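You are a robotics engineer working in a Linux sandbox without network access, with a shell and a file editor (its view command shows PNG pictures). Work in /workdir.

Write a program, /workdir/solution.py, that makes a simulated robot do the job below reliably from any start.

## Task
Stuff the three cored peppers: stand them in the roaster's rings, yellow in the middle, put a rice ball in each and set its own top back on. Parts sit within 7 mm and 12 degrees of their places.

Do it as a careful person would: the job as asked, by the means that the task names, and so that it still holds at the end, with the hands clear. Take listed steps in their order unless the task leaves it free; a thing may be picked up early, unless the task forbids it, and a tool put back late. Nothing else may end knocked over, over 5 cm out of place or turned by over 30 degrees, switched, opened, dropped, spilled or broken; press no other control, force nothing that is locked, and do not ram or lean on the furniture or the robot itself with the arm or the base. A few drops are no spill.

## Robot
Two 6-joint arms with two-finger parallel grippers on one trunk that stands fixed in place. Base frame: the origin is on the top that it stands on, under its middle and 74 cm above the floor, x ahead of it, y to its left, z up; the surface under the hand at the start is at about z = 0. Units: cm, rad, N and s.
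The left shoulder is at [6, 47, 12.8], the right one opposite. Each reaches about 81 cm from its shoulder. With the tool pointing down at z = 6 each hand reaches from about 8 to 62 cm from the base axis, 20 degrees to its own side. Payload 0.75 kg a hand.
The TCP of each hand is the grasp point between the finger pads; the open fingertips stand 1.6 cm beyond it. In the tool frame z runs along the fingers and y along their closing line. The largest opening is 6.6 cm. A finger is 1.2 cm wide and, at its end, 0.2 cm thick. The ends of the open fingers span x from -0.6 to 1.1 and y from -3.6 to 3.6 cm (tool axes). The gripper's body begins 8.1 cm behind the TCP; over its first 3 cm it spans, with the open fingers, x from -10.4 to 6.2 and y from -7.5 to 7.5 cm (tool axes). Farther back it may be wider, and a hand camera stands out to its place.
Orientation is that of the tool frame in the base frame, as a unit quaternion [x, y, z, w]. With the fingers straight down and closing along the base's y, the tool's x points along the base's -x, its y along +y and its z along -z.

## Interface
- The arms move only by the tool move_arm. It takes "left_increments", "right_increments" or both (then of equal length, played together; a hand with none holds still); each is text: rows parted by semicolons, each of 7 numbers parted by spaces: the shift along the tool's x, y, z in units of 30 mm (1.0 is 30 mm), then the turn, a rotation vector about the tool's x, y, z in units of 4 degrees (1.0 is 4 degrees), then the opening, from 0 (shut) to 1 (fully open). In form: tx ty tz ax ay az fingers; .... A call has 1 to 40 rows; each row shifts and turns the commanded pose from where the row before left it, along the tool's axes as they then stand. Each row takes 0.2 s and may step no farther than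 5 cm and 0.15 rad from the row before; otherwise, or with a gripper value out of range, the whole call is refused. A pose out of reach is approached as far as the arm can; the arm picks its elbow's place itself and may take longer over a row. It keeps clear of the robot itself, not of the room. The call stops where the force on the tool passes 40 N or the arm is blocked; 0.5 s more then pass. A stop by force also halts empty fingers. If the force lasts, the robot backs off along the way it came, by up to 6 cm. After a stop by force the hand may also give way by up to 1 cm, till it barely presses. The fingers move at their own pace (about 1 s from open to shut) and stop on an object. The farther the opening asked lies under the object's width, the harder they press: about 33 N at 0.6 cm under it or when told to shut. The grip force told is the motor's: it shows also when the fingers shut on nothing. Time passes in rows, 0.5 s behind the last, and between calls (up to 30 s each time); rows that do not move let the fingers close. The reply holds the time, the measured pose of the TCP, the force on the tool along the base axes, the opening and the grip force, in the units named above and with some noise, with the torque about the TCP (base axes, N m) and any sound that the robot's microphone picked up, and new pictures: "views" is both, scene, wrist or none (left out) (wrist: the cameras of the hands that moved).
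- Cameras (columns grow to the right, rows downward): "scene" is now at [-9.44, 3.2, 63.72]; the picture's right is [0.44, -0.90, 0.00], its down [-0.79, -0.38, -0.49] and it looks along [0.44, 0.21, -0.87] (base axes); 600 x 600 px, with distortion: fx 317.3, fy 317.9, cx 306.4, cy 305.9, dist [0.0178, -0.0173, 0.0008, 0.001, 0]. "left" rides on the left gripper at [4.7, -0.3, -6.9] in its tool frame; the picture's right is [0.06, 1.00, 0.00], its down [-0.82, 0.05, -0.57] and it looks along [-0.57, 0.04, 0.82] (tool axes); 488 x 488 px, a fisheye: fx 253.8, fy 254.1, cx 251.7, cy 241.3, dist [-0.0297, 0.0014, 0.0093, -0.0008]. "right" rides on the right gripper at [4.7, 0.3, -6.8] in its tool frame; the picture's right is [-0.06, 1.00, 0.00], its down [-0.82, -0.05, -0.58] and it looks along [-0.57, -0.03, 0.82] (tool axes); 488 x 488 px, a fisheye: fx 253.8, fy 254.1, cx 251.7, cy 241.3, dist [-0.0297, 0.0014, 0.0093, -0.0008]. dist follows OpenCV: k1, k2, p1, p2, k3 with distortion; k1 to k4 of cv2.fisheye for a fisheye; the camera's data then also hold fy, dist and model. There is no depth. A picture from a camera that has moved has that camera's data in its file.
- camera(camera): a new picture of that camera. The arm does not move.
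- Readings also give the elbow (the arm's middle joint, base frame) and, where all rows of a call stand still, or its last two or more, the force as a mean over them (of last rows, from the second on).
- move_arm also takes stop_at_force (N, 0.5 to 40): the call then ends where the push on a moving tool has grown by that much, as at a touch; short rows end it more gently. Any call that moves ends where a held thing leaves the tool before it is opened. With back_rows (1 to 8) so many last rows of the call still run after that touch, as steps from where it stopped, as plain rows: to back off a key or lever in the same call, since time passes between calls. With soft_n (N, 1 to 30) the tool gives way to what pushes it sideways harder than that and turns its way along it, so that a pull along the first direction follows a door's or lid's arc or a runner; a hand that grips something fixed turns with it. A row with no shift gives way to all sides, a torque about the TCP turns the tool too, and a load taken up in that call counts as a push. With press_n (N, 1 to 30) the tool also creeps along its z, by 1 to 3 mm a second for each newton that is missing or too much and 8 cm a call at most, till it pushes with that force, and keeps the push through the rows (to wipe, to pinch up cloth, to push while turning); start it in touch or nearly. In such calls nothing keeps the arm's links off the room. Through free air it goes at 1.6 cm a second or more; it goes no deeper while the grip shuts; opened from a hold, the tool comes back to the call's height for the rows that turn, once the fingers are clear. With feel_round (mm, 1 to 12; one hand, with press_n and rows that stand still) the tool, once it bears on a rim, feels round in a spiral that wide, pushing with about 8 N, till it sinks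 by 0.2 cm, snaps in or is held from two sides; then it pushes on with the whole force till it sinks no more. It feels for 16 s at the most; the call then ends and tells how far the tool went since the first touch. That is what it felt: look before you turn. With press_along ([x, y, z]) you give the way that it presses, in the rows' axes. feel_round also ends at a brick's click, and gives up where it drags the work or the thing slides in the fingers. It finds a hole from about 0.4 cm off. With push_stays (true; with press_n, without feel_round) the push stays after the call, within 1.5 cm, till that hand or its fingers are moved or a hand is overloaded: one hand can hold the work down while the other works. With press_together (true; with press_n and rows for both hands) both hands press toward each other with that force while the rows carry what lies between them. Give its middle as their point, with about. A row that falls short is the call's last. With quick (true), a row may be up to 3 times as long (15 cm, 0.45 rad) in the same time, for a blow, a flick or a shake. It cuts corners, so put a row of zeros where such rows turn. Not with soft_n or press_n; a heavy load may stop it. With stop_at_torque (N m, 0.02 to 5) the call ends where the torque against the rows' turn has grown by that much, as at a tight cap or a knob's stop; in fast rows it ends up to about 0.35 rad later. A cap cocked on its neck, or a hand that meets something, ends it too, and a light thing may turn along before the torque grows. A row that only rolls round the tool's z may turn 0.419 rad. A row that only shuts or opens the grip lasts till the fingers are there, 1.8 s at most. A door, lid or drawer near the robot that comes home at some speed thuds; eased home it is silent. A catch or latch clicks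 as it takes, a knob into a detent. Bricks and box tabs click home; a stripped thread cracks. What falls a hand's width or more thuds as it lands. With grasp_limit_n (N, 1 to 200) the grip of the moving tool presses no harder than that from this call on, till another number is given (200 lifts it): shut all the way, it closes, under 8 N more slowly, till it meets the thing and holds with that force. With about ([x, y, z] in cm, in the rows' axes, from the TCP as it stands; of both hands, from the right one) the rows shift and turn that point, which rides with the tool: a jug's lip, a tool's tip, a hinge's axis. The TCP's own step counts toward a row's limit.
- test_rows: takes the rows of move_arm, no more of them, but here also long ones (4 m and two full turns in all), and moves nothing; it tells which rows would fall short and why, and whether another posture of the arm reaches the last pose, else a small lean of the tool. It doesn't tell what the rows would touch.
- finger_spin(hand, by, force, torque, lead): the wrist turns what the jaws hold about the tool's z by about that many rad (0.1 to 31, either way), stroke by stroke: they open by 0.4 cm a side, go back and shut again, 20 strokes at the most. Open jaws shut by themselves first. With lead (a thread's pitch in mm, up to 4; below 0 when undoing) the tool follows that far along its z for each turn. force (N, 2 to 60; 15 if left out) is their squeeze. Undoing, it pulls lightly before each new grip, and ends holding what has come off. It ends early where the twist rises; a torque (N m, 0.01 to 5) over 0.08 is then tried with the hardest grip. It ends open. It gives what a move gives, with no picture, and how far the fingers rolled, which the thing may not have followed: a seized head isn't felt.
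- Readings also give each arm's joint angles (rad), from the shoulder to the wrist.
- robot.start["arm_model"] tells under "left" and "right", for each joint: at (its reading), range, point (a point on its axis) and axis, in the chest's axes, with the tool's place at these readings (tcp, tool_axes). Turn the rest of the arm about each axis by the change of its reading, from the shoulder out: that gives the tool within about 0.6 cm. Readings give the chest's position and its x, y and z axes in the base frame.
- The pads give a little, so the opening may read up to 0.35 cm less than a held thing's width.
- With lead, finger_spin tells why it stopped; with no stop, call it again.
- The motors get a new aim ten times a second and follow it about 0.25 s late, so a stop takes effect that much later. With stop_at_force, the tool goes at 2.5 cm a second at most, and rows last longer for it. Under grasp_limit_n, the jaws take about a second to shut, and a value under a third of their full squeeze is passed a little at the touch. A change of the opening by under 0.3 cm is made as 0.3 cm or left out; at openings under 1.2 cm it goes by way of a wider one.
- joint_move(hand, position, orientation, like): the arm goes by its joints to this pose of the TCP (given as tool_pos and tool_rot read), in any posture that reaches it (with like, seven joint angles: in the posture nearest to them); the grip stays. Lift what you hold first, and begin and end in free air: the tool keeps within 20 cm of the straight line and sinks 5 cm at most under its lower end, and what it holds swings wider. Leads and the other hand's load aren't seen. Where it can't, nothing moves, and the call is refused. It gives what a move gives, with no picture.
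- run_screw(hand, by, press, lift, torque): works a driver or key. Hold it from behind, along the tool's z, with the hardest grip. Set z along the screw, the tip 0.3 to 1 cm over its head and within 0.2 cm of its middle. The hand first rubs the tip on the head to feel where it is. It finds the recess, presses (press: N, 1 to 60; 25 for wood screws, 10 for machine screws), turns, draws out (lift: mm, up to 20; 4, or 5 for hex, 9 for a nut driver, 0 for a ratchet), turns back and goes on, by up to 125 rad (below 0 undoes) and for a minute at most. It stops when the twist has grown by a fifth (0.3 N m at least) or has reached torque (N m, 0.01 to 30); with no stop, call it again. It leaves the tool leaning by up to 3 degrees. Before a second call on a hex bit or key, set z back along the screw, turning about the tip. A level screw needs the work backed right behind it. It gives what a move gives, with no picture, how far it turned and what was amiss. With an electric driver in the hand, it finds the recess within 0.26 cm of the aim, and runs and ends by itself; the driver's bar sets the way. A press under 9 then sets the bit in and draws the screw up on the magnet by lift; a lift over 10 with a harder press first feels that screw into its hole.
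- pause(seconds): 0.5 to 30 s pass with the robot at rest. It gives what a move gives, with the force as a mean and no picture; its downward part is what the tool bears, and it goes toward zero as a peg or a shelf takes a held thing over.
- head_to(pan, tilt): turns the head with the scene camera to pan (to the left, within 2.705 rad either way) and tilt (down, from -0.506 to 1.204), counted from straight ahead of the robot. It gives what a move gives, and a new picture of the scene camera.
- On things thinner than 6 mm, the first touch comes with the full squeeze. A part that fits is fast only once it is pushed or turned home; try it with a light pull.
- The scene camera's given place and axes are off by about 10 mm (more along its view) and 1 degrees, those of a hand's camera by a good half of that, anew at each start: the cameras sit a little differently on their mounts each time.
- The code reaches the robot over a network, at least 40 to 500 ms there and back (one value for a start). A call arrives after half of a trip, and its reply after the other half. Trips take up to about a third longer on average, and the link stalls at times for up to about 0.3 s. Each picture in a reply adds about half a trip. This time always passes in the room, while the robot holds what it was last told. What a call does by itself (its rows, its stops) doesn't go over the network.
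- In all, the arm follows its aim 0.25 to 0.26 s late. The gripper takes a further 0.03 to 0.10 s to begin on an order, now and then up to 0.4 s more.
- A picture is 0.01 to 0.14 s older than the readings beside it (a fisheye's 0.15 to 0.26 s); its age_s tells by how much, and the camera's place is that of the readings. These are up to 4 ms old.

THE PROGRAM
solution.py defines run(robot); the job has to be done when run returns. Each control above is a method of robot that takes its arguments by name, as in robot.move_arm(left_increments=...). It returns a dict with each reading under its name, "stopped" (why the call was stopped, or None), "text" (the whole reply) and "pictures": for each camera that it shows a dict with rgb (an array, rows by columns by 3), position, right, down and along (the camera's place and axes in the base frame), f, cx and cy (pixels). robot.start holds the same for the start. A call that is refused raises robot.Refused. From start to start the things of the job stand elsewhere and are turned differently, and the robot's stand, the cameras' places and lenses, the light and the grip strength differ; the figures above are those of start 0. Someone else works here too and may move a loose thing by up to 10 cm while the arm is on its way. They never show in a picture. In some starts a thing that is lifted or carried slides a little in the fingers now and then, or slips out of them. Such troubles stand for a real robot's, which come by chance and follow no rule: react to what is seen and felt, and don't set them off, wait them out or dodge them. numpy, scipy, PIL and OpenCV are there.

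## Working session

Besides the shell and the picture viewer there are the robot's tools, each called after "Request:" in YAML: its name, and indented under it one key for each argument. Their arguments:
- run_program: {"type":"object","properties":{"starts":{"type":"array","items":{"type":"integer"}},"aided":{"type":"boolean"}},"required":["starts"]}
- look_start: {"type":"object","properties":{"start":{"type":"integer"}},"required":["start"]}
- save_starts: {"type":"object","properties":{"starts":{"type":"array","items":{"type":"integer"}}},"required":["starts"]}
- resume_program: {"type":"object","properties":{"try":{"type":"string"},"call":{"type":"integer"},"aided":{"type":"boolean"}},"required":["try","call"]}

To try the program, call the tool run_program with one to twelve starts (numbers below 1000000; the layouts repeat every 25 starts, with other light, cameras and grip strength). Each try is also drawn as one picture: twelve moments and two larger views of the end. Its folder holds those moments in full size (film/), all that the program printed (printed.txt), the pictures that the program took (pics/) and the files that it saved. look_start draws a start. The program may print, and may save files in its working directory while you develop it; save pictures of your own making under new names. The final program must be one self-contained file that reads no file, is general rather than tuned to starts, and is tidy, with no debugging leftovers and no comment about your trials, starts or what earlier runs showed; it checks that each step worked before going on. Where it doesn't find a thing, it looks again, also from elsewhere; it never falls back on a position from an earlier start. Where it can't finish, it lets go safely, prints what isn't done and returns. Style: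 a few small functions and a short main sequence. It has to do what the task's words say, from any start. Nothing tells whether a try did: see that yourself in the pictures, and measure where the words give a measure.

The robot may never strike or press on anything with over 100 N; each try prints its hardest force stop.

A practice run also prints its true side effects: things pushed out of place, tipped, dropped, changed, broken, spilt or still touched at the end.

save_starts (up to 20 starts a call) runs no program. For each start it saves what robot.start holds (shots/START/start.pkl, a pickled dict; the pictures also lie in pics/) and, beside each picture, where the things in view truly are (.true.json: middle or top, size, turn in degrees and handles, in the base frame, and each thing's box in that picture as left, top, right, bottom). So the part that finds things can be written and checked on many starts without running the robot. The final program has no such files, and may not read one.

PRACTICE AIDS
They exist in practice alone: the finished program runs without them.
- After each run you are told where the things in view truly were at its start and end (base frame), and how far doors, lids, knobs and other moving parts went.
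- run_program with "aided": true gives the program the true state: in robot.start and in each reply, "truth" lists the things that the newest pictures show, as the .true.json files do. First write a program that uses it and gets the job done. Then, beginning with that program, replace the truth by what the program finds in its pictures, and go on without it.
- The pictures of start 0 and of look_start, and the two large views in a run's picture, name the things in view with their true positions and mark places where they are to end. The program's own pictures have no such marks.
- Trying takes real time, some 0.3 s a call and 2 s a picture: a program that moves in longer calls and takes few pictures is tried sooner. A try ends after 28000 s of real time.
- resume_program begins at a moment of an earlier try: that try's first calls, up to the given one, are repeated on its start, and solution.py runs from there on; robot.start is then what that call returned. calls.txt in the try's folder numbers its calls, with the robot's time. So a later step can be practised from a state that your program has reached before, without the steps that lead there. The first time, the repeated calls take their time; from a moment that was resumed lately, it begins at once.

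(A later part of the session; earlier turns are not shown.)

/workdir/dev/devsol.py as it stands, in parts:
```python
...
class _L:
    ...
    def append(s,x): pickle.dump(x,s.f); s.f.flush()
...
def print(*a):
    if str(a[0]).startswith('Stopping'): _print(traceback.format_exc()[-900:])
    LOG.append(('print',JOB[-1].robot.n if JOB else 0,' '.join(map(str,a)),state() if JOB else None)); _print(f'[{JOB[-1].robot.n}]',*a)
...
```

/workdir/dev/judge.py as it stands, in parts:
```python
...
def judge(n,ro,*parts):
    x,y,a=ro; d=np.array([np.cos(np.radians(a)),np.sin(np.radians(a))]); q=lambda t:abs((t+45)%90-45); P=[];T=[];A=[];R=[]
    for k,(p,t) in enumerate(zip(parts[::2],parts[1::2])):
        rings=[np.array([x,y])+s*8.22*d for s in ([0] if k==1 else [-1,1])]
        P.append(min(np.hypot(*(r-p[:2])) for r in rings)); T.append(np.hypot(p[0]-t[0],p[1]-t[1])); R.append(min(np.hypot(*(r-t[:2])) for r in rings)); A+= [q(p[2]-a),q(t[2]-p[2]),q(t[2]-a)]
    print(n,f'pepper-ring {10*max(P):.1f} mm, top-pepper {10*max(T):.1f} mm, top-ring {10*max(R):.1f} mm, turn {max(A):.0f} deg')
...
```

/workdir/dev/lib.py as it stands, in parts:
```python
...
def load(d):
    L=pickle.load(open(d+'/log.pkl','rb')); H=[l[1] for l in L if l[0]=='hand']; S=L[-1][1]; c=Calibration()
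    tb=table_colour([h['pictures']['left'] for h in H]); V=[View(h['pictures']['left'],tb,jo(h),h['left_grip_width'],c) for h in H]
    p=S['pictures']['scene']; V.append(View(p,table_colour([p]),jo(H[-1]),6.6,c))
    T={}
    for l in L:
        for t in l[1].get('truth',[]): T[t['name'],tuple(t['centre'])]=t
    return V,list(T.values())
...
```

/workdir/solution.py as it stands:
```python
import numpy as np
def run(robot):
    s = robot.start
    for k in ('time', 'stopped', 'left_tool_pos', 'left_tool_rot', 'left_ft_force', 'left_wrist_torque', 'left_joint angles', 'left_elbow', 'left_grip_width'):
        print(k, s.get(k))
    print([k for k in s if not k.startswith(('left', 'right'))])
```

Request:
resume_program:
  try: "029_start216"
  call: 47

```text
start 216: the program ran to its end; ended at 176 s after 0 calls; force stops 0; side effects: none; picture: runs/030_start216/film.png
truly, at the start (base frame, cm): pepper roaster middle [15.6, 19.6, 1.6], turned 16.0 degrees; cored red pepper middle [40.0, 30.9, 2.8], turned -74.0 degrees; rice ball middle [20.5, -0.5, 2.3], turned -80.0 degrees; red pepper top middle [16.3, 56.9, 2.5], turned 74.0 degrees; cored yellow pepper middle [35.9, 16.6, 2.8], turned 161.0 degrees; rice ball middle [27.2, 1.7, 2.3], turned -10.0 degrees; yellow pepper top middle [22.2, 44.4, 3.0], turned 129.0 degrees; cored green pepper middle [7.9, 62.2, 2.8], turned -156.0 degrees; rice ball middle [34.3, 2.0, 2.3], turned 60.0 degrees; green pepper top middle [41.0, 54.7, 3.0], turned 86.0 degrees; leaflet middle [58.2, -42.1, 13.3], turned -90.0 degrees; freezer caddy middle [30.8, -42.1, 1.1], turned -90.0 degrees; mixed pepper tub middle [38.3, -60.6, 2.7], turned -90.0 degrees; green pepper tub middle [24.8, -60.6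, 2.7], turned -90.0 degrees; green pepper wedge middle [40.1, -23.2, 2.3], turned -120.0 degrees; orange pepper wedge middle [32.3, -23.6, 2.3], turned 70.0 degrees
truly, at the end (base frame, cm): pepper roaster middle [15.6, 19.6, 1.6], turned 16.0 degrees; cored red pepper middle [40.0, 30.9, 2.8], turned -74.0 degrees; rice ball middle [20.5, -0.5, 2.3], turned -80.0 degrees; red pepper top middle [16.3, 56.9, 2.5], turned 74.0 degrees; cored yellow pepper middle [35.9, 16.6, 2.8], turned 161.0 degrees; rice ball middle [27.2, 1.7, 2.3], turned -10.0 degrees; yellow pepper top middle [22.2, 44.4, 3.0], turned 129.0 degrees; cored green pepper middle [7.9, 62.2, 2.8], turned -156.0 degrees; rice ball middle [34.3, 2.0, 2.3], turned 60.0 degrees; green pepper top middle [41.0, 54.7, 3.0], turned 86.0 degrees; freezer caddy middle [30.8, -42.1, 1.1], turned -90.0 degrees; orange pepper wedge middle [32.3, -23.6, 2.3], turned 70.0 degrees; green pepper wedge middle [24.8, -23.4, 2.3], turned -75.0 degrees; mixed pepper tub middle [38.3, -60.6, 2.7], turned -90.0 degrees; green pepper tub middle [24.8, -60.6, 2.7], turned -90.0 degrees; green pepper wedge middle [40.1, -23.2, 2.3], turned -120.0 degrees
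time 175.5
stopped None
left_tool_pos [6.89, 51.67, 20.17]
left_tool_rot [-0.282, 0.953, 0.107, 0.026]
left_ft_force [-1.3, -0.4, 1.6]
left_wrist_torque [-0.08, 0.06, 0.01]
left_joint angles [-0.272, -1.244, 0.0, 2.419, -0.229, 1.911, 0.222]
left_elbow [-19.49, 39.89, 28.1]
left_grip_width 6.59
['stopped', 'text', 'time', 'chest position', 'chest axes', 'head pan, tilt', 'pictures', 'arm_model']
```

Request:
resume_program:
  try: "029_start216"
  call: 42

```text
start 216: the program ran to its end; ended at 163 s after 0 calls; force stops 0; side effects: none; picture: runs/031_start216/film.png
truly, at the start (base frame, cm): pepper roaster middle [15.6, 19.6, 1.6], turned 16.0 degrees; cored red pepper middle [40.0, 30.9, 2.8], turned -74.0 degrees; rice ball middle [20.5, -0.5, 2.3], turned -80.0 degrees; red pepper top middle [16.3, 56.9, 2.5], turned 74.0 degrees; cored yellow pepper middle [35.9, 16.6, 2.8], turned 161.0 degrees; rice ball middle [27.2, 1.7, 2.3], turned -10.0 degrees; yellow pepper top middle [22.2, 44.4, 3.0], turned 129.0 degrees; cored green pepper middle [7.9, 62.2, 2.8], turned -156.0 degrees; rice ball middle [34.3, 2.0, 2.3], turned 60.0 degrees; green pepper top middle [41.0, 54.7, 3.0], turned 86.0 degrees; leaflet middle [58.2, -42.1, 13.3], turned -90.0 degrees; freezer caddy middle [30.8, -42.1, 1.1], turned -90.0 degrees; mixed pepper tub middle [38.3, -60.6, 2.7], turned -90.0 degrees; green pepper tub middle [24.8, -60.6, 2.7], turned -90.0 degrees; green pepper wedge middle [40.1, -23.2, 2.3], turned -120.0 degrees; orange pepper wedge middle [32.3, -23.6, 2.3], turned 70.0 degrees
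truly, at the end (base frame, cm): pepper roaster middle [15.6, 19.6, 1.6], turned 16.0 degrees; cored red pepper middle [40.0, 30.9, 2.8], turned -74.0 degrees; rice ball middle [20.5, -0.5, 2.3], turned -80.0 degrees; red pepper top middle [16.3, 56.9, 2.5], turned 74.0 degrees; cored yellow pepper middle [35.9, 16.6, 2.8], turned 161.0 degrees; rice ball middle [27.2, 1.7, 2.3], turned -10.0 degrees; yellow pepper top middle [22.2, 44.4, 3.0], turned 129.0 degrees; cored green pepper middle [7.9, 62.2, 2.8], turned -156.0 degrees; rice ball middle [34.3, 2.0, 2.3], turned 60.0 degrees; green pepper top middle [41.0, 54.7, 3.0], turned 86.0 degrees; freezer caddy middle [30.8, -42.1, 1.1], turned -90.0 degrees; orange pepper wedge middle [32.3, -23.6, 2.3], turned 70.0 degrees; green pepper wedge middle [24.8, -23.4, 2.3], turned -75.0 degrees; mixed pepper tub middle [38.3, -60.6, 2.7], turned -90.0 degrees; green pepper tub middle [24.8, -60.6, 2.7], turned -90.0 degrees; green pepper wedge middle [40.1, -23.2, 2.3], turned -120.0 degrees
time 163.4
stopped None
left_tool_pos [7.58, 55.64, 20.49]
left_tool_rot [0.219, 0.951, 0.212, -0.06]
left_ft_force [0.3, 0.6, 0.4]
left_wrist_torque [-0.02, -0.02, -0.04]
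left_joint angles [-0.04, -1.229, 0.0, 2.457, -0.468, 1.881, -0.646]
left_elbow [-20.19, 45.9, 28.49]
left_grip_width 6.59
['stopped', 'text', 'time', 'chest position', 'chest axes', 'head pan, tilt', 'pictures', 'arm_model']
```

Request:
resume_program:
  try: "029_start216"
  call: 45

```text
start 216: the program ran to its end; ended at 169 s after 0 calls; force stops 0; side effects: none; picture: runs/032_start216/film.png
truly, at the start (base frame, cm): pepper roaster middle [15.6, 19.6, 1.6], turned 16.0 degrees; cored red pepper middle [40.0, 30.9, 2.8], turned -74.0 degrees; rice ball middle [20.5, -0.5, 2.3], turned -80.0 degrees; red pepper top middle [16.3, 56.9, 2.5], turned 74.0 degrees; cored yellow pepper middle [35.9, 16.6, 2.8], turned 161.0 degrees; rice ball middle [27.2, 1.7, 2.3], turned -10.0 degrees; yellow pepper top middle [22.2, 44.4, 3.0], turned 129.0 degrees; cored green pepper middle [7.9, 62.2, 2.8], turned -156.0 degrees; rice ball middle [34.3, 2.0, 2.3], turned 60.0 degrees; green pepper top middle [41.0, 54.7, 3.0], turned 86.0 degrees; leaflet middle [58.2, -42.1, 13.3], turned -90.0 degrees; freezer caddy middle [30.8, -42.1, 1.1], turned -90.0 degrees; mixed pepper tub middle [38.3, -60.6, 2.7], turned -90.0 degrees; green pepper tub middle [24.8, -60.6, 2.7], turned -90.0 degrees; green pepper wedge middle [40.1, -23.2, 2.3], turned -120.0 degrees; orange pepper wedge middle [32.3, -23.6, 2.3], turned 70.0 degrees
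truly, at the end (base frame, cm): pepper roaster middle [15.6, 19.6, 1.6], turned 16.0 degrees; cored red pepper middle [40.0, 30.9, 2.8], turned -74.0 degrees; rice ball middle [20.5, -0.5, 2.3], turned -80.0 degrees; red pepper top middle [16.3, 56.9, 2.5], turned 74.0 degrees; cored yellow pepper middle [35.9, 16.6, 2.8], turned 161.0 degrees; rice ball middle [27.2, 1.7, 2.3], turned -10.0 degrees; yellow pepper top middle [22.2, 44.4, 3.0], turned 129.0 degrees; cored green pepper middle [7.9, 62.2, 2.8], turned -156.0 degrees; rice ball middle [34.3, 2.0, 2.3], turned 60.0 degrees; green pepper top middle [41.0, 54.7, 3.0], turned 86.0 degrees; freezer caddy middle [30.8, -42.1, 1.1], turned -90.0 degrees; orange pepper wedge middle [32.3, -23.6, 2.3], turned 70.0 degrees; green pepper wedge middle [24.8, -23.4, 2.3], turned -75.0 degrees; mixed pepper tub middle [38.3, -60.6, 2.7], turned -90.0 degrees; green pepper tub middle [24.8, -60.6, 2.7], turned -90.0 degrees; green pepper wedge middle [40.1, -23.2, 2.3], turned -120.0 degrees
time 168.7
stopped None
left_tool_pos [7.57, 55.64, 20.46]
left_tool_rot [0.219, 0.951, 0.212, -0.06]
left_ft_force [0.2, 0.5, 0.1]
left_wrist_torque [-0.02, -0.01, -0.04]
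left_joint angles [-0.04, -1.229, 0.0, 2.459, -0.468, 1.881, -0.646]
left_elbow [-20.19, 45.9, 28.49]
left_grip_width 6.59
['stopped', 'text', 'time', 'chest position', 'chest axes', 'head pan, tilt', 'pictures', 'arm_model']
```

```bash
cd /workdir; grep -n "def recover\|def retreat\|def back_off\|Looking again" dev/final_029.py; sed -n '/^def run(/,$p' dev/final_029.py; grep -n "def take\|def approach\|def pick" dev/final_029.py
```

```text
1717:    def back_off(self):
1773:            print(f'Looking again: {trouble}')
def run(robot):
    job = Job(robot)
    try:
        robot.joint_move(hand='right', position=RIGHT_HAND_ASIDE, orientation=[0, 1, 0, 0])
        work(job)
    except Exception as error:
        print(f'Stopping: {error!r}')
    leave(job)
    print('Not done: ' + '; '.join(job.undone()) if job.undone() else 'Done.')
1613:    def approach(self, thing):
1624:    def pick(self, thing):
```

```bash
cd /workdir; cp dev/final_029.py solution.py; md5sum solution.py runs/029_start210/solution.py
```

```text
46f1de4dbbbfa27114614b9d7818302e  solution.py
46f1de4dbbbfa27114614b9d7818302e  runs/029_start210/solution.py
```

Request:
run_program:
  starts: [220,221,222,223,224,225,226,227,228,229]

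```text
start 220: the program ran to its end; ended at 794 s after 311 calls; force stops 0; side effects: none; picture: runs/033_start220/film.png
truly, at the start (base frame, cm): pepper roaster middle [35.5, 17.0, 1.6], turned -89.0 degrees; cored red pepper middle [19.3, 18.5, 2.8], turned 175.0 degrees; rice ball middle [27.8, -5.3, 2.3], turned -114.0 degrees; red pepper top middle [48.3, 49.9, 3.0], turned -37.0 degrees; cored yellow pepper middle [24.4, 27.8, 2.8], turned -148.0 degrees; rice ball middle [34.6, -7.2, 2.3], turned -44.0 degrees; yellow pepper top middle [20.8, 46.8, 2.5], turned -178.0 degrees; cored green pepper middle [27.5, 55.6, 3.2], turned -116.0 degrees; rice ball middle [40.5, -11.0, 2.3], turned 26.0 degrees; green pepper top middle [46.6, 13.4, 2.0], turned 2.0 degrees; freezer caddy middle [35.8, -52.1, 1.1], turned -90.0 degrees; orange pepper wedge middle [37.3, -33.6, 2.3], turned 70.0 degrees; green pepper wedge middle [45.1, -33.2, 2.3], turned -120.0 degrees; green pepper wedge middle [29.8, -33.4, 2.3], turned -75.0 degrees; leaflet middle [63.2, -52.1, 13.3], turned -90.0 degrees; small white chopping board middle [37.3, -29.6, 0.5], turned -90.0 degrees
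truly, at the end (base frame, cm): pepper roaster middle [35.5, 17.0, 1.6], turned -89.0 degrees; cored red pepper middle [35.5, 8.9, 3.2], turned -180.0 degrees; red pepper top middle [35.7, 8.7, 7.9], turned 2.0 degrees; cored yellow pepper middle [35.6, 17.1, 3.2], turned -179.0 degrees; yellow pepper top middle [35.4, 17.1, 7.9], turned 90.0 degrees; cored green pepper middle [35.3, 25.4, 3.2], turned -178.0 degrees; green pepper top middle [35.3, 25.4, 7.9], turned 2.0 degrees; bamboo chopping board middle [36.6, 43.1, 0.5], turned -96.0 degrees; green pepper wedge middle [29.8, -33.4, 2.3], turned -75.0 degrees; orange pepper wedge middle [37.3, -33.6, 2.3], turned 70.0 degrees; freezer caddy middle [35.8, -52.1, 1.1], turned -90.0 degrees; leaflet middle [62.9, 18.6, 13.3], turned -91.0 degrees; green pepper wedge middle [45.1, -33.2, 2.3], turned -120.0 degrees; small white chopping board middle [37.3, -29.6, 0.5], turned -90.0 degrees; red pepper wedge middle [30.0, -25.8, 2.3], turned -110.0 degrees; green pepper wedge middle [37.4, -25.6, 2.3], turned 110.0 degrees
Looking again: the red pepper is not where it was
Done.

start 221: the program ran to its end; ended at 978 s after 355 calls; force stops 0; side effects: none; picture: runs/033_start221/film.png
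truly, at the start (base frame, cm): pepper roaster middle [29.0, 15.5, 1.6], turned -98.0 degrees; cored red pepper middle [7.7, 25.6, 2.8], turned -88.0 degrees; rice ball middle [20.6, -13.7, 2.3], turned -72.0 degrees; red pepper top middle [19.0, 50.8, 2.7], turned -163.0 degrees; cored yellow pepper middle [33.7, 38.8, 3.8], turned -56.0 degrees; rice ball middle [27.0, -10.5, 2.3], turned -2.0 degrees; yellow pepper top middle [36.9, 48.1, 3.0], turned -73.0 degrees; cored green pepper middle [16.6, 22.6, 2.8], turned -122.0 degrees; rice ball middle [33.9, -9.3, 2.3], turned 68.0 degrees; green pepper top middle [41.5, 17.0, 2.0], turned -36.0 degrees; leaflet middle [58.2, -52.1, 13.3], turned -90.0 degrees; freezer caddy middle [30.8, -52.1, 1.1], turned -90.0 degrees; green pepper wedge middle [40.1, -33.2, 2.3], turned -120.0 degrees; orange pepper wedge middle [32.3, -33.6, 2.3], turned 70.0 degrees; bamboo chopping board middle [33.3, 41.5, 0.5], turned -91.0 degrees; green pepper wedge middle [24.8, -33.4, 2.3], turned -75.0 degrees
truly, at the end (base frame, cm): pepper roaster middle [29.0, 15.5, 1.6], turned -98.0 degrees; cored red pepper middle [30.0, 23.7, 3.2], turned -8.0 degrees; red pepper top middle [29.9, 23.8, 7.9], turned 84.0 degrees; cored yellow pepper middle [29.0, 15.6, 3.2], turned -100.0 degrees; yellow pepper top middle [29.0, 15.7, 7.9], turned -102.0 degrees; cored green pepper middle [28.3, 7.4, 3.2], turned -97.0 degrees; green pepper top middle [28.3, 7.3, 7.9], turned -9.0 degrees; bamboo chopping board middle [33.3, 41.5, 0.5], turned -91.0 degrees; orange pepper wedge middle [32.3, -33.6, 2.3], turned 70.0 degrees; green pepper wedge middle [24.8, -33.4, 2.3], turned -75.0 degrees; green pepper wedge middle [40.1, -33.2,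 2.3], turned -120.0 degrees; leaflet middle [58.5, 15.7, 13.3], turned -90.0 degrees; freezer caddy middle [30.8, -52.1, 1.1], turned -90.0 degrees; small white chopping board middle [32.3, -29.6, 0.5], turned -90.0 degrees; green pepper wedge middle [32.4, -25.6, 2.3], turned 110.0 degrees; red pepper wedge middle [25.0, -25.8, 2.3], turned -110.0 degrees
Done.

start 222: the program ran to its end; ended at 789 s after 306 calls; force stops 0; side effects: none; picture: runs/033_start222/film.png
truly, at the start (base frame, cm): pepper roaster middle [34.4, 15.9, 1.6], turned 90.0 degrees; cored red pepper middle [23.1, 38.1, 3.8], turned -74.0 degrees; rice ball middle [27.8, -9.0, 2.3], turned -85.0 degrees; red pepper top middle [43.0, 38.0, 3.0], turned -1.0 degrees; cored yellow pepper middle [10.5, 19.3, 2.8], turned 67.0 degrees; rice ball middle [34.7, -7.3, 2.3], turned -15.0 degrees; yellow pepper top middle [14.5, 32.7, 2.0], turned 16.0 degrees; cored green pepper middle [24.7, 56.1, 2.8], turned 44.0 degrees; rice ball middle [41.8, -7.6, 2.3], turned 55.0 degrees; green pepper top middle [53.4, 45.6, 2.0], turned -21.0 degrees; oblong plate middle [34.7, -7.8, 0.6], turned -85.0 degrees; green pepper wedge middle [32.4, -25.6, 2.3], turned 110.0 degrees; yellow pepper wedge middle [39.9, -25.8, 2.3], turned -65.0 degrees; red pepper wedge middle [25.0, -25.8, 2.3], turned -110.0 degrees; leaflet middle [58.2, 13.9, 13.3], turned -90.0 degrees; small white chopping board middle [32.3, -29.6, 0.5], turned -90.0 degrees
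truly, at the end (base frame, cm): pepper roaster middle [34.4, 15.9, 1.6], turned 90.0 degrees; cored red pepper middle [34.6, 7.6, 3.2], turned -91.0 degrees; red pepper top middle [34.6, 7.4, 7.9], turned 5.0 degrees; cored yellow pepper middle [34.2, 16.0, 3.2], turned 89.0 degrees; yellow pepper top middle [34.1, 16.0, 7.9], turned -1.0 degrees; cored green pepper middle [34.3, 24.0, 3.2], turned -1.0 degrees; green pepper top middle [34.5, 24.1, 7.9], turned -91.0 degrees; bamboo chopping board middle [32.8, 42.1, 0.5], turned -90.0 degrees; orange pepper wedge middle [32.3, -33.6, 2.3], turned 70.0 degrees; green pepper wedge middle [24.8, -33.4, 2.3], turned -75.0 degrees; green pepper wedge middle [40.1, -33.2, 2.3], turned -120.0 degrees; freezer caddy middle [30.8, -52.1, 1.1], turned -90.0 degrees; leaflet middle [58.2, 13.9, 13.3], turned -90.0 degrees; small white chopping board middle [32.3, -29.6, 0.5], turned -90.0 degrees; green pepper wedge middle [32.4, -25.6, 2.3], turned 110.0 degrees; red pepper wedge middle [25.0, -25.8, 2.3], turned -110.0 degrees
Looking again: the red pepper is not where it was
Done.

start 223: the program ran to its end; ended at 778 s after 295 calls; force stops 0; side effects: none; picture: runs/033_start223/film.png
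truly, at the start (base frame, cm): pepper roaster middle [16.2, 22.5, 1.6], turned -175.0 degrees; cored red pepper middle [6.7, 30.5, 2.8], turned -5.0 degrees; rice ball middle [20.5, -13.7, 2.3], turned -55.0 degrees; red pepper top middle [30.0, 38.7, 3.0], turned 53.0 degrees; cored yellow pepper middle [32.0, 47.8, 3.8], turned 134.0 degrees; rice ball middle [25.7, -8.8, 2.3], turned 15.0 degrees; yellow pepper top middle [57.8, 43.7, 2.0], turned -43.0 degrees; cored green pepper middle [43.3, 56.2, 2.8], turned -159.0 degrees; rice ball middle [31.9, -5.5, 2.3], turned 85.0 degrees; green pepper top middle [35.4, 25.2, 2.0], turned -104.0 degrees; leaflet middle [58.2, -52.1, 13.3], turned -90.0 degrees; freezer caddy middle [30.8, -52.1, 1.1], turned -90.0 degrees; green pepper wedge middle [40.1, -33.2, 2.3], turned -120.0 degrees; orange pepper wedge middle [32.3, -33.6, 2.3], turned 70.0 degrees; bamboo chopping board middle [32.8, 42.1, 0.5], turned -90.0 degrees; green pepper wedge middle [24.8, -33.4, 2.3], turned -75.0 degrees
truly, at the end (base frame, cm): pepper roaster middle [16.2, 22.5, 1.6], turned -175.0 degrees; cored red pepper middle [8.1, 21.8, 3.2], turned 6.0 degrees; red pepper top middle [8.1, 21.8, 7.9], turned 8.0 degrees; cored yellow pepper middle [16.1, 22.8, 3.2], turned 95.0 degrees; yellow pepper top middle [16.0, 22.7, 7.9], turned 2.0 degrees; cored green pepper middle [24.3, 23.4, 3.2], turned -175.0 degrees; green pepper top middle [24.2, 23.4, 7.9], turned -174.0 degrees; bamboo chopping board middle [32.8, 42.1, 0.5], turned -90.0 degrees; orange pepper wedge middle [32.3, -33.6, 2.3], turned 70.0 degrees; green pepper wedge middle [24.8, -33.4, 2.3], turned -75.0 degrees; green pepper wedge middle [40.1, -33.2, 2.3],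 turned -120.0 degrees; freezer caddy middle [30.8, -52.1, 1.1], turned -90.0 degrees; small white chopping board middle [32.3, -29.6, 0.5], turned -90.0 degrees; green pepper wedge middle [32.4, -25.6, 2.3], turned 110.0 degrees; red pepper wedge middle [25.0, -25.8, 2.3], turned -110.0 degrees; yellow pepper wedge middle [39.9, -25.8, 2.3], turned -65.0 degrees
Done.

start 224: the program ran to its end; ended at 908 s after 320 calls; force stops 0; side effects: none; picture: runs/033_start224/film.png
truly, at the start (base frame, cm): pepper roaster middle [31.5, 15.9, 1.6], turned -89.0 degrees; cored red pepper middle [14.4, 27.2, 2.8], turned -179.0 degrees; rice ball middle [19.3, -7.7, 2.3], turned -112.0 degrees; red pepper top middle [25.0, 52.9, 3.0], turned 158.0 degrees; cored yellow pepper middle [1.6, 28.9, 2.8], turned 43.0 degrees; rice ball middle [26.2, -9.4, 2.3], turned -42.0 degrees; yellow pepper top middle [36.8, 50.7, 3.0], turned 0.0 degrees; cored green pepper middle [43.0, 22.8, 2.8], turned 113.0 degrees; rice ball middle [32.3, -12.9, 2.3], turned 28.0 degrees; green pepper top middle [38.4, 39.2, 3.0], turned -159.0 degrees; leaflet middle [58.2, -52.1, 13.3], turned -90.0 degrees; freezer caddy middle [30.8, -52.1, 1.1], turned -90.0 degrees; green pepper wedge middle [40.1, -33.2, 2.3], turned -120.0 degrees; orange pepper wedge middle [32.3, -33.6, 2.3], turned 70.0 degrees; green pepper wedge middle [24.8, -33.4, 2.3], turned -75.0 degrees; small white chopping board middle [32.3, -29.6, 0.5], turned -90.0 degrees
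truly, at the end (base frame, cm): pepper roaster middle [31.5, 15.9, 1.6], turned -89.0 degrees; cored red pepper middle [31.3, 24.1, 3.2], turned -180.0 degrees; red pepper top middle [31.2, 24.0, 7.9], turned 179.0 degrees; cored yellow pepper middle [31.2, 15.9, 3.2], turned 90.0 degrees; yellow pepper top middle [31.2, 15.9, 7.9], turned -2.0 degrees; cored green pepper middle [31.7, 7.7, 3.2], turned 90.0 degrees; green pepper top middle [31.6, 7.7, 7.9], turned -179.0 degrees; orange pepper wedge middle [32.3, -33.6, 2.3], turned 70.0 degrees; bamboo chopping board middle [36.8, 46.1, 0.5], turned -90.0 degrees; green pepper wedge middle [24.8, -33.4, 2.3], turned -75.0 degrees; green pepper wedge middle [40.1, -33.2, 2.3], turned -120.0 degrees; freezer caddy middle [30.8, -52.1, 1.1], turned -90.0 degrees; leaflet middle [58.2, 13.9, 13.3], turned -90.0 degrees; small white chopping board middle [32.3, -29.6, 0.5], turned -90.0 degrees; green pepper wedge middle [32.4, -25.6, 2.3], turned 110.0 degrees; red pepper wedge middle [25.0, -25.8, 2.3], turned -110.0 degrees
Looking again: the yellow pepper is not where it was
Done.

start 225: the program ran to its end; ended at 754 s after 293 calls; force stops 0; side effects: none; picture: runs/033_start225/film.png
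truly, at the start (base frame, cm): pepper roaster middle [23.6, 11.0, 1.6], turned 180.0 degrees; cored red pepper middle [31.7, 44.1, 3.8], turned -102.0 degrees; rice ball middle [27.9, -5.5, 2.3], turned -81.0 degrees; red pepper top middle [22.6, 25.5, 2.0], turned 61.0 degrees; cored yellow pepper middle [32.5, 27.9, 2.8], turned 25.0 degrees; rice ball middle [34.6, -3.3, 2.3], turned -11.0 degrees; yellow pepper top middle [22.6, 50.4, 3.0], turned -120.0 degrees; cored green pepper middle [42.5, 23.7, 2.8], turned 172.0 degrees; rice ball middle [41.7, -3.2, 2.3], turned 59.0 degrees; green pepper top middle [17.8, 38.2, 2.6], turned 43.0 degrees; leaflet middle [58.2, -52.1, 13.3], turned -90.0 degrees; freezer caddy middle [30.8, -52.1, 1.1], turned -90.0 degrees; green pepper wedge middle [40.1, -33.2, 2.3], turned -120.0 degrees; orange pepper wedge middle [32.3, -33.6, 2.3], turned 70.0 degrees; green pepper wedge middle [24.8, -33.4, 2.3], turned -75.0 degrees; small white chopping board middle [32.3, -29.6, 0.5], turned -90.0 degrees
truly, at the end (base frame, cm): pepper roaster middle [23.6, 11.0, 1.6], turned 180.0 degrees; cored red pepper middle [15.4, 11.0, 3.2], turned 179.0 degrees; red pepper top middle [15.5, 11.1, 7.9], turned 1.0 degrees; cored yellow pepper middle [23.7, 11.1, 3.2], turned 0.0 degrees; yellow pepper top middle [23.7, 11.0, 7.9], turned -179.0 degrees; cored green pepper middle [31.8, 11.0, 3.2], turned -179.0 degrees; green pepper top middle [31.7, 10.9, 7.9], turned 91.0 degrees; bamboo chopping board middle [32.8, 42.1, 0.5], turned -90.0 degrees; orange pepper wedge middle [32.3, -33.6, 2.3], turned 70.0 degrees; green pepper wedge middle [24.8, -33.4, 2.3], turned -75.0 degrees; green pepper wedge middle [40.1, -33.2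, 2.3], turned -120.0 degrees; freezer caddy middle [30.8, -52.1, 1.1], turned -90.0 degrees; leaflet middle [58.2, 13.9, 13.3], turned -90.0 degrees; small white chopping board middle [32.3, -29.6, 0.5], turned -90.0 degrees; green pepper wedge middle [32.4, -25.6, 2.3], turned 110.0 degrees; red pepper wedge middle [25.0, -25.8, 2.3], turned -110.0 degrees
Done.

start 226: the program ran to its end; ended at 1118 s after 385 calls; force stops 0; side effects: none; picture: runs/033_start226/film.png
truly, at the start (base frame, cm): pepper roaster middle [27.5, 16.9, 1.6], turned 158.0 degrees; cored red pepper middle [20.0, 45.7, 3.8], turned 119.0 degrees; rice ball middle [18.7, -12.0, 2.3], turned -82.0 degrees; red pepper top middle [53.5, 43.6, 2.0], turned -149.0 degrees; cored yellow pepper middle [13.7, 33.0, 2.7], turned 89.0 degrees; rice ball middle [25.5, -10.0, 2.3], turned -12.0 degrees; yellow pepper top middle [39.1, 35.5, 3.0], turned 16.0 degrees; cored green pepper middle [27.4, 56.2, 2.8], turned 112.0 degrees; rice ball middle [32.5, -10.0, 2.3], turned 58.0 degrees; green pepper top middle [37.1, 52.8, 2.6], turned 62.0 degrees; leaflet middle [58.2, -52.1, 13.3], turned -90.0 degrees; bamboo chopping board middle [32.8, 42.1, 0.5], turned -90.0 degrees; green pepper wedge middle [40.1, -33.2, 2.3], turned -120.0 degrees; freezer caddy middle [30.8, -52.1, 1.1], turned -90.0 degrees; orange pepper wedge middle [32.3, -33.6, 2.3], turned 70.0 degrees; green pepper wedge middle [24.8, -33.4, 2.3], turned -75.0 degrees
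truly, at the end (base frame, cm): pepper roaster middle [27.4, 16.9, 1.6], turned 158.0 degrees; cored red pepper middle [19.6, 20.1, 3.2], turned 69.0 degrees; red pepper top middle [19.7, 20.3, 7.9], turned 71.0 degrees; cored yellow pepper middle [27.5, 16.8, 3.2], turned 69.0 degrees; yellow pepper top middle [27.5, 16.8, 7.9], turned -18.0 degrees; cored green pepper middle [34.9, 13.6, 3.2], turned 67.0 degrees; green pepper top middle [35.0, 13.7, 7.9], turned -23.0 degrees; bamboo chopping board middle [32.8, 42.1, 0.5], turned -90.0 degrees; orange pepper wedge middle [32.3, -33.6, 2.3], turned 70.0 degrees; green pepper wedge middle [24.8, -33.4, 2.3], turned -75.0 degrees; green pepper wedge middle [40.1, -33.2, 2.3], turned -120.0 degrees; freezer caddy middle [30.8, -52.1, 1.1], turned -90.0 degrees; small white chopping board middle [32.3, -29.6, 0.5], turned -90.0 degrees; green pepper wedge middle [32.4, -25.6, 2.3], turned 110.0 degrees; red pepper wedge middle [25.0, -25.8, 2.3], turned -110.0 degrees; leaflet middle [55.9, 8.4, 13.3], turned -91.0 degrees
Looking again: the red top is not where it was
Looking again: the green top is not held
Done.

start 227: the program ran to its end; ended at 957 s after 370 calls; force stops 0; side effects: none; picture: runs/033_start227/film.png
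truly, at the start (base frame, cm): pepper roaster middle [27.4, 17.5, 1.6], turned 178.0 degrees; cored red pepper middle [42.8, 35.7, 3.8], turned 85.0 degrees; rice ball middle [18.3, 1.0, 2.3], turned -120.0 degrees; red pepper top middle [52.4, 52.3, 2.0], turned 178.0 degrees; cored yellow pepper middle [20.9, 34.7, 3.8], turned -126.0 degrees; rice ball middle [24.9, -1.7, 2.3], turned -50.0 degrees; yellow pepper top middle [3.1, 32.4, 2.0], turned 118.0 degrees; cored green pepper middle [31.0, 55.6, 2.8], turned 33.0 degrees; rice ball middle [30.4, -6.1, 2.3], turned 20.0 degrees; green pepper top middle [60.4, 43.3, 2.0], turned 87.0 degrees; leaflet middle [58.2, -52.1, 13.3], turned -90.0 degrees; freezer caddy middle [30.8, -52.1, 1.1], turned -90.0 degrees; green pepper wedge middle [40.1, -33.2, 2.3], turned -120.0 degrees; orange pepper wedge middle [32.3, -33.6, 2.3], turned 70.0 degrees; green pepper wedge middle [24.8, -33.4, 2.3], turned -75.0 degrees; small white chopping board middle [32.3, -29.6, 0.5], turned -90.0 degrees
truly, at the end (base frame, cm): pepper roaster middle [27.4, 17.5, 1.6], turned 178.0 degrees; cored red pepper middle [35.5, 17.1, 3.2], turned 88.0 degrees; red pepper top middle [35.5, 16.8, 7.9], turned 178.0 degrees; cored yellow pepper middle [27.4, 17.6, 3.2], turned 180.0 degrees; yellow pepper top middle [27.4, 17.6, 7.9], turned -179.0 degrees; cored green pepper middle [19.1, 17.9, 3.2], turned -2.0 degrees; green pepper top middle [19.2, 17.8, 7.9], turned 2.0 degrees; bamboo chopping board middle [32.8, 42.1, 0.5], turned -90.0 degrees; orange pepper wedge middle [32.3, -33.6, 2.3], turned 70.0 degrees; green pepper wedge middle [24.8, -33.4, 2.3], turned -75.0 degrees; green pepper wedge middle [40.1, -33.2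, 2.3], turned -120.0 degrees; freezer caddy middle [30.8, -52.1, 1.1], turned -90.0 degrees; leaflet middle [58.2, 13.9, 13.3], turned -90.0 degrees; small white chopping board middle [32.3, -29.6, 0.5], turned -90.0 degrees; green pepper wedge middle [32.4, -25.6, 2.3], turned 110.0 degrees; red pepper wedge middle [25.0, -25.8, 2.3], turned -110.0 degrees
Looking again: the arm stopped: stopped in row 13 (left hand): the held thing left the tool; the commanded pose is now the measured one
Looking again: the roaster is not where it was
Done.

start 228: the program ran to its end; ended at 752 s after 324 calls; force stops 0; side effects: none; picture: runs/033_start228/film.png
truly, at the start (base frame, cm): pepper roaster middle [22.2, 15.5, 1.6], turned -168.0 degrees; cored red pepper middle [43.4, 27.7, 2.8], turned 131.0 degrees; rice ball middle [25.5, -1.5, 2.3], turned -96.0 degrees; red pepper top middle [53.5, 47.0, 2.5], turned -118.0 degrees; cored yellow pepper middle [21.7, 32.6, 2.8], turned -105.0 degrees; rice ball middle [32.6, -1.2, 2.3], turned -26.0 degrees; yellow pepper top middle [22.7, 46.6, 2.6], turned -5.0 degrees; cored green pepper middle [15.6, 58.3, 2.8], turned -155.0 degrees; rice ball middle [39.5, -2.9, 2.3], turned 44.0 degrees; green pepper top middle [29.7, 36.9, 2.7], turned 92.0 degrees; freezer caddy middle [35.8, -47.1, 1.1], turned -90.0 degrees; bamboo chopping board middle [37.8, 47.1, 0.5], turned -90.0 degrees; leaflet middle [63.2, -47.1, 13.3], turned -90.0 degrees; orange pepper wedge middle [37.3, -28.6, 2.3], turned 70.0 degrees; mixed pepper tub middle [43.3, -65.6, 2.7], turned -90.0 degrees; green pepper wedge middle [45.1, -28.2, 2.3], turned -120.0 degrees
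truly, at the end (base frame, cm): pepper roaster middle [22.2, 15.5, 1.6], turned -168.0 degrees; cored red pepper middle [30.1, 17.1, 3.2], turned 103.0 degrees; red pepper top middle [30.1, 17.1, 7.9], turned -167.0 degrees; cored yellow pepper middle [22.3, 15.6, 3.2], turned -166.0 degrees; yellow pepper top middle [22.3, 15.5, 7.9], turned 15.0 degrees; cored green pepper middle [14.2, 13.5, 3.2], turned 102.0 degrees; green pepper top middle [14.2, 13.4, 7.9], turned 10.0 degrees; bamboo chopping board middle [37.8, 47.1, 0.5], turned -90.0 degrees; freezer caddy middle [35.8, -47.1, 1.1], turned -90.0 degrees; green pepper wedge middle [29.8, -28.4, 2.3], turned -75.0 degrees; orange pepper wedge middle [37.3, -28.6, 2.3], turned 70.0 degrees; leaflet middle [62.9, 17.8, 13.3], turned -90.0 degrees; green pepper wedge middle [45.1, -28.2, 2.3], turned -120.0 degrees; small white chopping board middle [37.3, -24.6, 0.5], turned -90.0 degrees; red pepper wedge middle [30.0, -20.8, 2.3], turned -110.0 degrees; green pepper wedge middle [37.4, -20.6, 2.3], turned 110.0 degrees
While leaving: the arm stopped: left hand out of reach, approached as far as the arm can
Done.

start 229: the program ran to its end; ended at 870 s after 316 calls; force stops 0; side effects: none; picture: runs/033_start229/film.png
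truly, at the start (base frame, cm): pepper roaster middle [32.8, 17.5, 1.6], turned -90.0 degrees; cored red pepper middle [44.5, 55.3, 2.8], turned 1.0 degrees; rice ball middle [27.2, -4.3, 2.3], turned -89.0 degrees; red pepper top middle [12.9, 15.4, 2.0], turned 147.0 degrees; cored yellow pepper middle [21.0, 49.1, 3.8], turned 96.0 degrees; rice ball middle [34.2, -3.2, 2.3], turned -19.0 degrees; yellow pepper top middle [6.1, 32.7, 2.0], turned 173.0 degrees; cored green pepper middle [36.6, 44.4, 3.8], turned -71.0 degrees; rice ball middle [41.2, -4.1, 2.3], turned 51.0 degrees; green pepper top middle [52.8, 41.8, 2.0], turned -67.0 degrees; leaflet middle [58.2, -52.1, 13.3], turned -90.0 degrees; freezer caddy middle [30.8, -52.1, 1.1], turned -90.0 degrees; green pepper wedge middle [40.1, -33.2, 2.3], turned -120.0 degrees; orange pepper wedge middle [32.3, -33.6, 2.3], turned 70.0 degrees; green pepper wedge middle [24.8, -33.4, 2.3], turned -75.0 degrees; small white chopping board middle [32.3, -29.6, 0.5], turned -90.0 degrees
truly, at the end (base frame, cm): pepper roaster middle [32.8, 17.5, 1.6], turned -90.0 degrees; cored red pepper middle [32.8, 25.7, 3.2], turned 0.0 degrees; red pepper top middle [32.8, 25.6, 7.9], turned 180.0 degrees; cored yellow pepper middle [32.8, 17.9, 3.2], turned 2.0 degrees; yellow pepper top middle [32.8, 18.0, 7.9], turned -177.0 degrees; cored green pepper middle [32.5, 9.4, 3.2], turned -89.0 degrees; green pepper top middle [32.7, 9.3, 7.9], turned -90.0 degrees; bamboo chopping board middle [32.8, 42.1, 0.5], turned -90.0 degrees; orange pepper wedge middle [32.3, -33.6, 2.3], turned 70.0 degrees; green pepper wedge middle [24.8, -33.4, 2.3], turned -75.0 degrees; green pepper wedge middle [40.1, -33.2, 2.3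], turned -120.0 degrees; freezer caddy middle [30.8, -52.1, 1.1], turned -90.0 degrees; small white chopping board middle [32.3, -29.6, 0.5], turned -90.0 degrees; green pepper wedge middle [32.4, -25.6, 2.3], turned 110.0 degrees; red pepper wedge middle [25.0, -25.8, 2.3], turned -110.0 degrees; yellow pepper wedge middle [39.9, -25.8, 2.3], turned -65.0 degrees
Done.
```

```bash
cd /workdir/dev; cat > j33.py <<'E'
from judge import judge
judge(220,(35.5,17.0,-89),(35.5,8.9,-180),(35.7,8.7,2),(35.6,17.1,-179),(35.4,17.1,90),(35.3,25.4,-178),(35.3,25.4,2))
judge(221,(29.0,15.5,-98),(30.0,23.7,-8),(29.9,23.8,84),(29.0,15.6,-100),(29.0,15.7,-102),(28.3,7.4,-97),(28.3,7.3,-9))
judge(222,(34.4,15.9,90),(34.6,7.6,-91),(34.6,7.4,5),(34.2,16.0,89),(34.1,16.0,-1),(34.3,24.0,-1),(34.5,24.1,-91))
judge(223,(16.2,22.5,-175),(8.1,21.8,6),(8.1,21.8,8),(16.1,22.8,95),(16.0,22.7,2),(24.3,23.4,-175),(24.2,23.4,-174))
judge(224,(31.5,15.9,-89),(31.3,24.1,-180),(31.2,24.0,179),(31.2,15.9,90),(31.2,15.9,-2),(31.7,7.7,90),(31.6,7.7,-179))
judge(225,(23.6,11.0,180),(15.4,11.0,179),(15.5,11.1,1),(23.7,11.1,0),(23.7,11.0,-179),(31.8,11.0,-179),(31.7,10.9,91))
judge(226,(27.4,16.9,158),(19.6,20.1,69),(19.7,20.3,71),(27.5,16.8,69),(27.5,16.8,-18),(34.9,13.6,67),(35.0,13.7,-23))
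judge(227,(27.4,17.5,178),(35.5,17.1,88),(35.5,16.8,178),(27.4,17.6,180),(27.4,17.6,-179),(19.1,17.9,-2),(19.2,17.8,2))
judge(228,(22.2,15.5,-168),(30.1,17.1,103),(30.1,17.1,-167),(22.3,15.6,-166),(22.3,15.5,15),(14.2,13.5,102),(14.2,13.4,10))
judge(229,(32.8,17.5,-90),(32.8,25.7,0),(32.8,25.6,180),(32.8,17.9,2),(32.8,18.0,-177),(32.5,9.4,-89),(32.7,9.3,-90))
E
python j33.py; cd ../runs; cat > ../dev/fin6.py <<'E'
import json,glob,sys,cv2,numpy as np
PL={220:(34.4,-7.7),221:(27,-11),222:(34.7,-7.8),223:(26,-9.2),224:(26,-9.9),225:(34.6,-3.8),226:(25.5,-10.5),227:(24.6,-2.2),228:(32.5,-1.7),229:(34.2,-3.7)}
RO={220:(35.5,17),221:(29,15.5),222:(34.4,15.9),223:(16.2,22.5),224:(31.5,15.9),225:(23.6,11),226:(27.4,16.9),227:(27.4,17.5),228:(22.2,15.5),229:(32.8,17.5)}
tiles=[]
for s in PL:
    F=sorted(glob.glob(f'033_start{s}/pics/*_left.json')); C=[json.load(open(f)) for f in F]
    k=max(i for i,c in enumerate(C) if c['position'][2]<12.5 and np.hypot(*(np.array(c['position'][:2])-PL[s]))<13 and c['position'][1]<PL[s][1]+9)
    j=max(range(k+4,k+7),key=lambda i:C[i]['position'][2])
    im=cv2.convertScaleAbs(cv2.imread(F[j][:-4]+'png'),alpha=1.35); im=cv2.resize(im,(380,380),interpolation=cv2.INTER_AREA)
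    cv2.putText(im,f'{s}/{F[j][-13:-10]}',(4,18),0,.6,(255,255,255),2); tiles.append(im)
f=sorted(glob.glob('033_start228/film/*.png'))[-1]; im=cv2.resize(cv2.imread(f),(380,380),interpolation=cv2.INTER_AREA); cv2.putText(im,'228 end',(4,18),0,.6,(255,255,255),2)
tiles+=[im,im*0]
cv2.imwrite('/workdir/dev/t.png',np.vstack([np.hstack(tiles[i:i+4]) for i in (0,4,8)]))
E
python ../dev/fin6.py; sed -n '/^def work(/,$p' ../solution.py; tail -4 033_start228/calls.txt
```

```text
220 pepper-ring 1.9 mm, top-pepper 2.8 mm, top-ring 1.9 mm, turn 2 deg
221 pepper-ring 4.5 mm, top-pepper 1.4 mm, top-ring 4.5 mm, turn 4 deg
222 pepper-ring 2.2 mm, top-pepper 2.2 mm, top-ring 3.4 mm, turn 6 deg
223 pepper-ring 3.2 mm, top-pepper 1.4 mm, top-ring 2.8 mm, turn 3 deg
224 pepper-ring 3.0 mm, top-pepper 1.4 mm, top-ring 3.0 mm, turn 3 deg
225 pepper-ring 1.4 mm, top-pepper 1.4 mm, top-ring 1.6 mm, turn 2 deg
226 pepper-ring 2.5 mm, top-pepper 2.2 mm, top-ring 3.3 mm, turn 4 deg
227 pepper-ring 1.6 mm, top-pepper 3.0 mm, top-ring 4.3 mm, turn 4 deg
228 pepper-ring 2.9 mm, top-pepper 1.0 mm, top-ring 3.9 mm, turn 3 deg
229 pepper-ring 4.0 mm, top-pepper 2.2 mm, top-ring 5.0 mm, turn 3 deg
def work(job):
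    """Move one thing after another, looking over the table again after any mishap."""
    mishaps, upset = 0, False
    for _ in range(36):
        try:
            if upset:
                spot = np.r_[job.arm.tool[:2, 3], 2]
                job.back_off()
                if job.things:
                    job.survey(spot)
            if not job.things:
                job.get_bearings()
            upset = False
            if not job.held:
                thing = job.next_thing()
                if thing is None:
                    if job.final_check():
                        return
                    continue
                job.pick(thing)
            job.put()
        except (Trouble, job.robot.Refused) as trouble:
            print(f'Looking again: {trouble}')
            mishaps, upset = mishaps + 1, True
            if mishaps > 12:
                return


def leave(job):
    """Set down whatever is still held, and take the hand away from the things."""
    for step in (job.back_off, lambda: job.held and job.put(aside=True), lambda: job.arm.travel(ROUND[0], job.space())):
        try:
            step()
        except (Trouble, job.robot.Refused) as trouble:
            print(f'While leaving: {trouble}')


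def run(robot):
    job = Job(robot)
    try:
        robot.joint_move(hand='right', position=RIGHT_HAND_ASIDE, orientation=[0, 1, 0, 0])
        work(job)
    except Exception as error:
        print(f'Stopping: {error!r}')
    leave(job)
    print('Not done: ' + '; '.join(job.undone()) if job.undone() else 'Done.')
321 739.3 s move_arm
322 740.7 s move_arm
323 744.1 s move_arm
324 752.2 s move_arm
```

View /workdir/dev/t.png

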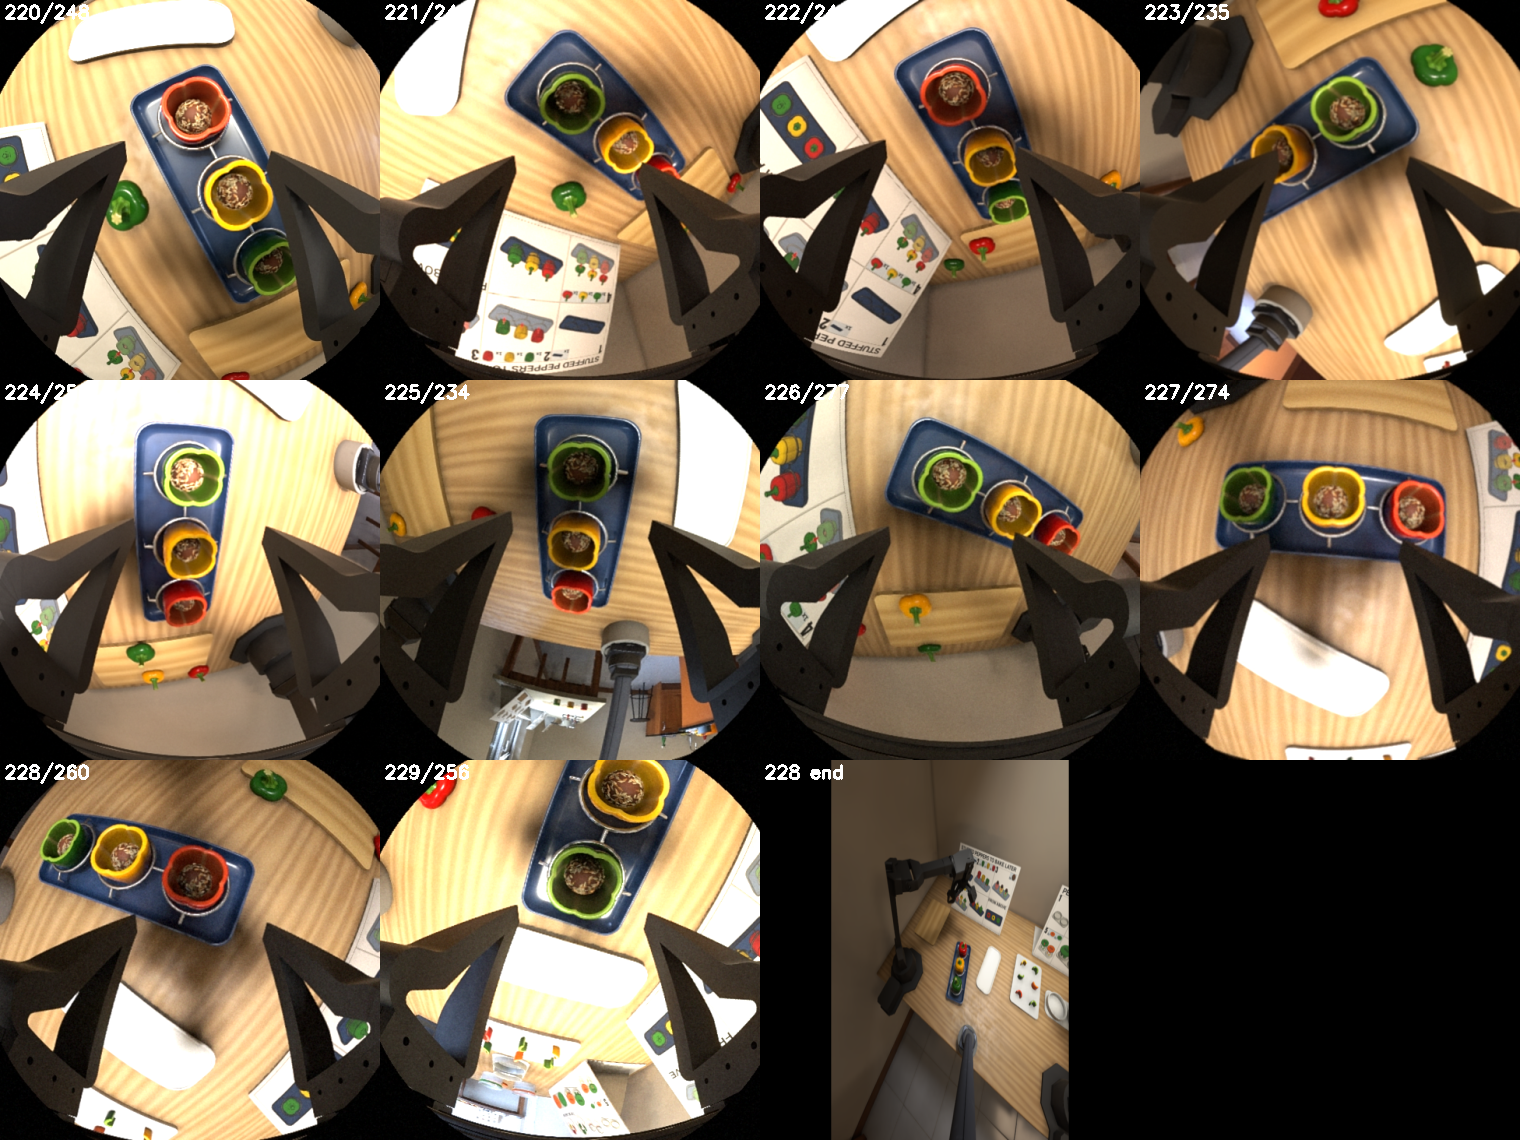

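```bash
cd /workdir/runs; cat > ../dev/fin7.py <<'E'
import glob,cv2,json,numpy as np
def show(f,s):
    im=cv2.resize(cv2.convertScaleAbs(cv2.imread(f),alpha=1.25),(220,220),interpolation=cv2.INTER_AREA); cv2.putText(im,f'{s}/{f[-12:-9]}',(4,18),0,.55,(255,255,255),2); return im
def pics(s,lo,hi): return [f for f in sorted(glob.glob(f'033_start{s}/pics/*_left.png')) if lo<=int(f[-12:-9])<=hi]
def row(s,F,n=7):
    T=[show(f,s) for f in F[-n:]]; T+=[T[0]*0]*(n-len(T)); return np.hstack(T)
def over_red(s,red,hi):
    out=[]
    for f in pics(s,130,hi):
        c=json.load(open(f[:-3]+'json')); p=np.array(c['position']); d=np.r_[red,5]-p
        if np.hypot(*d[:2])<0.6*-d[2] and d@c['along']>0.6*np.linalg.norm(d): out.append(f)
    return out
def scenes(s): return [int(f[-13:-10]) for f in sorted(glob.glob(f'033_start{s}/pics/*_scene.png'))]
print(scenes(226),scenes(227))
a=scenes(226)[-1]; b=scenes(227)[2]
R=[row(221,over_red(221,(30,23.7),330)[:7]),row(223,over_red(223,(8.1,21.8),330)[:7]),row(229,over_red(229,(32.8,25.7),330)[:7]),
   row(226,pics(226,0,a)[-10:-3]),row(227,pics(227,0,b)[-9:-2])]
cv2.imwrite('/workdir/dev/t.png',np.vstack(R))
E
python ../dev/fin7.py; md5sum ../solution.py
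```

```text
[0, 38, 328, 359] [0, 38, 77, 170]
46f1de4dbbbfa27114614b9d7818302e  ../solution.py
```

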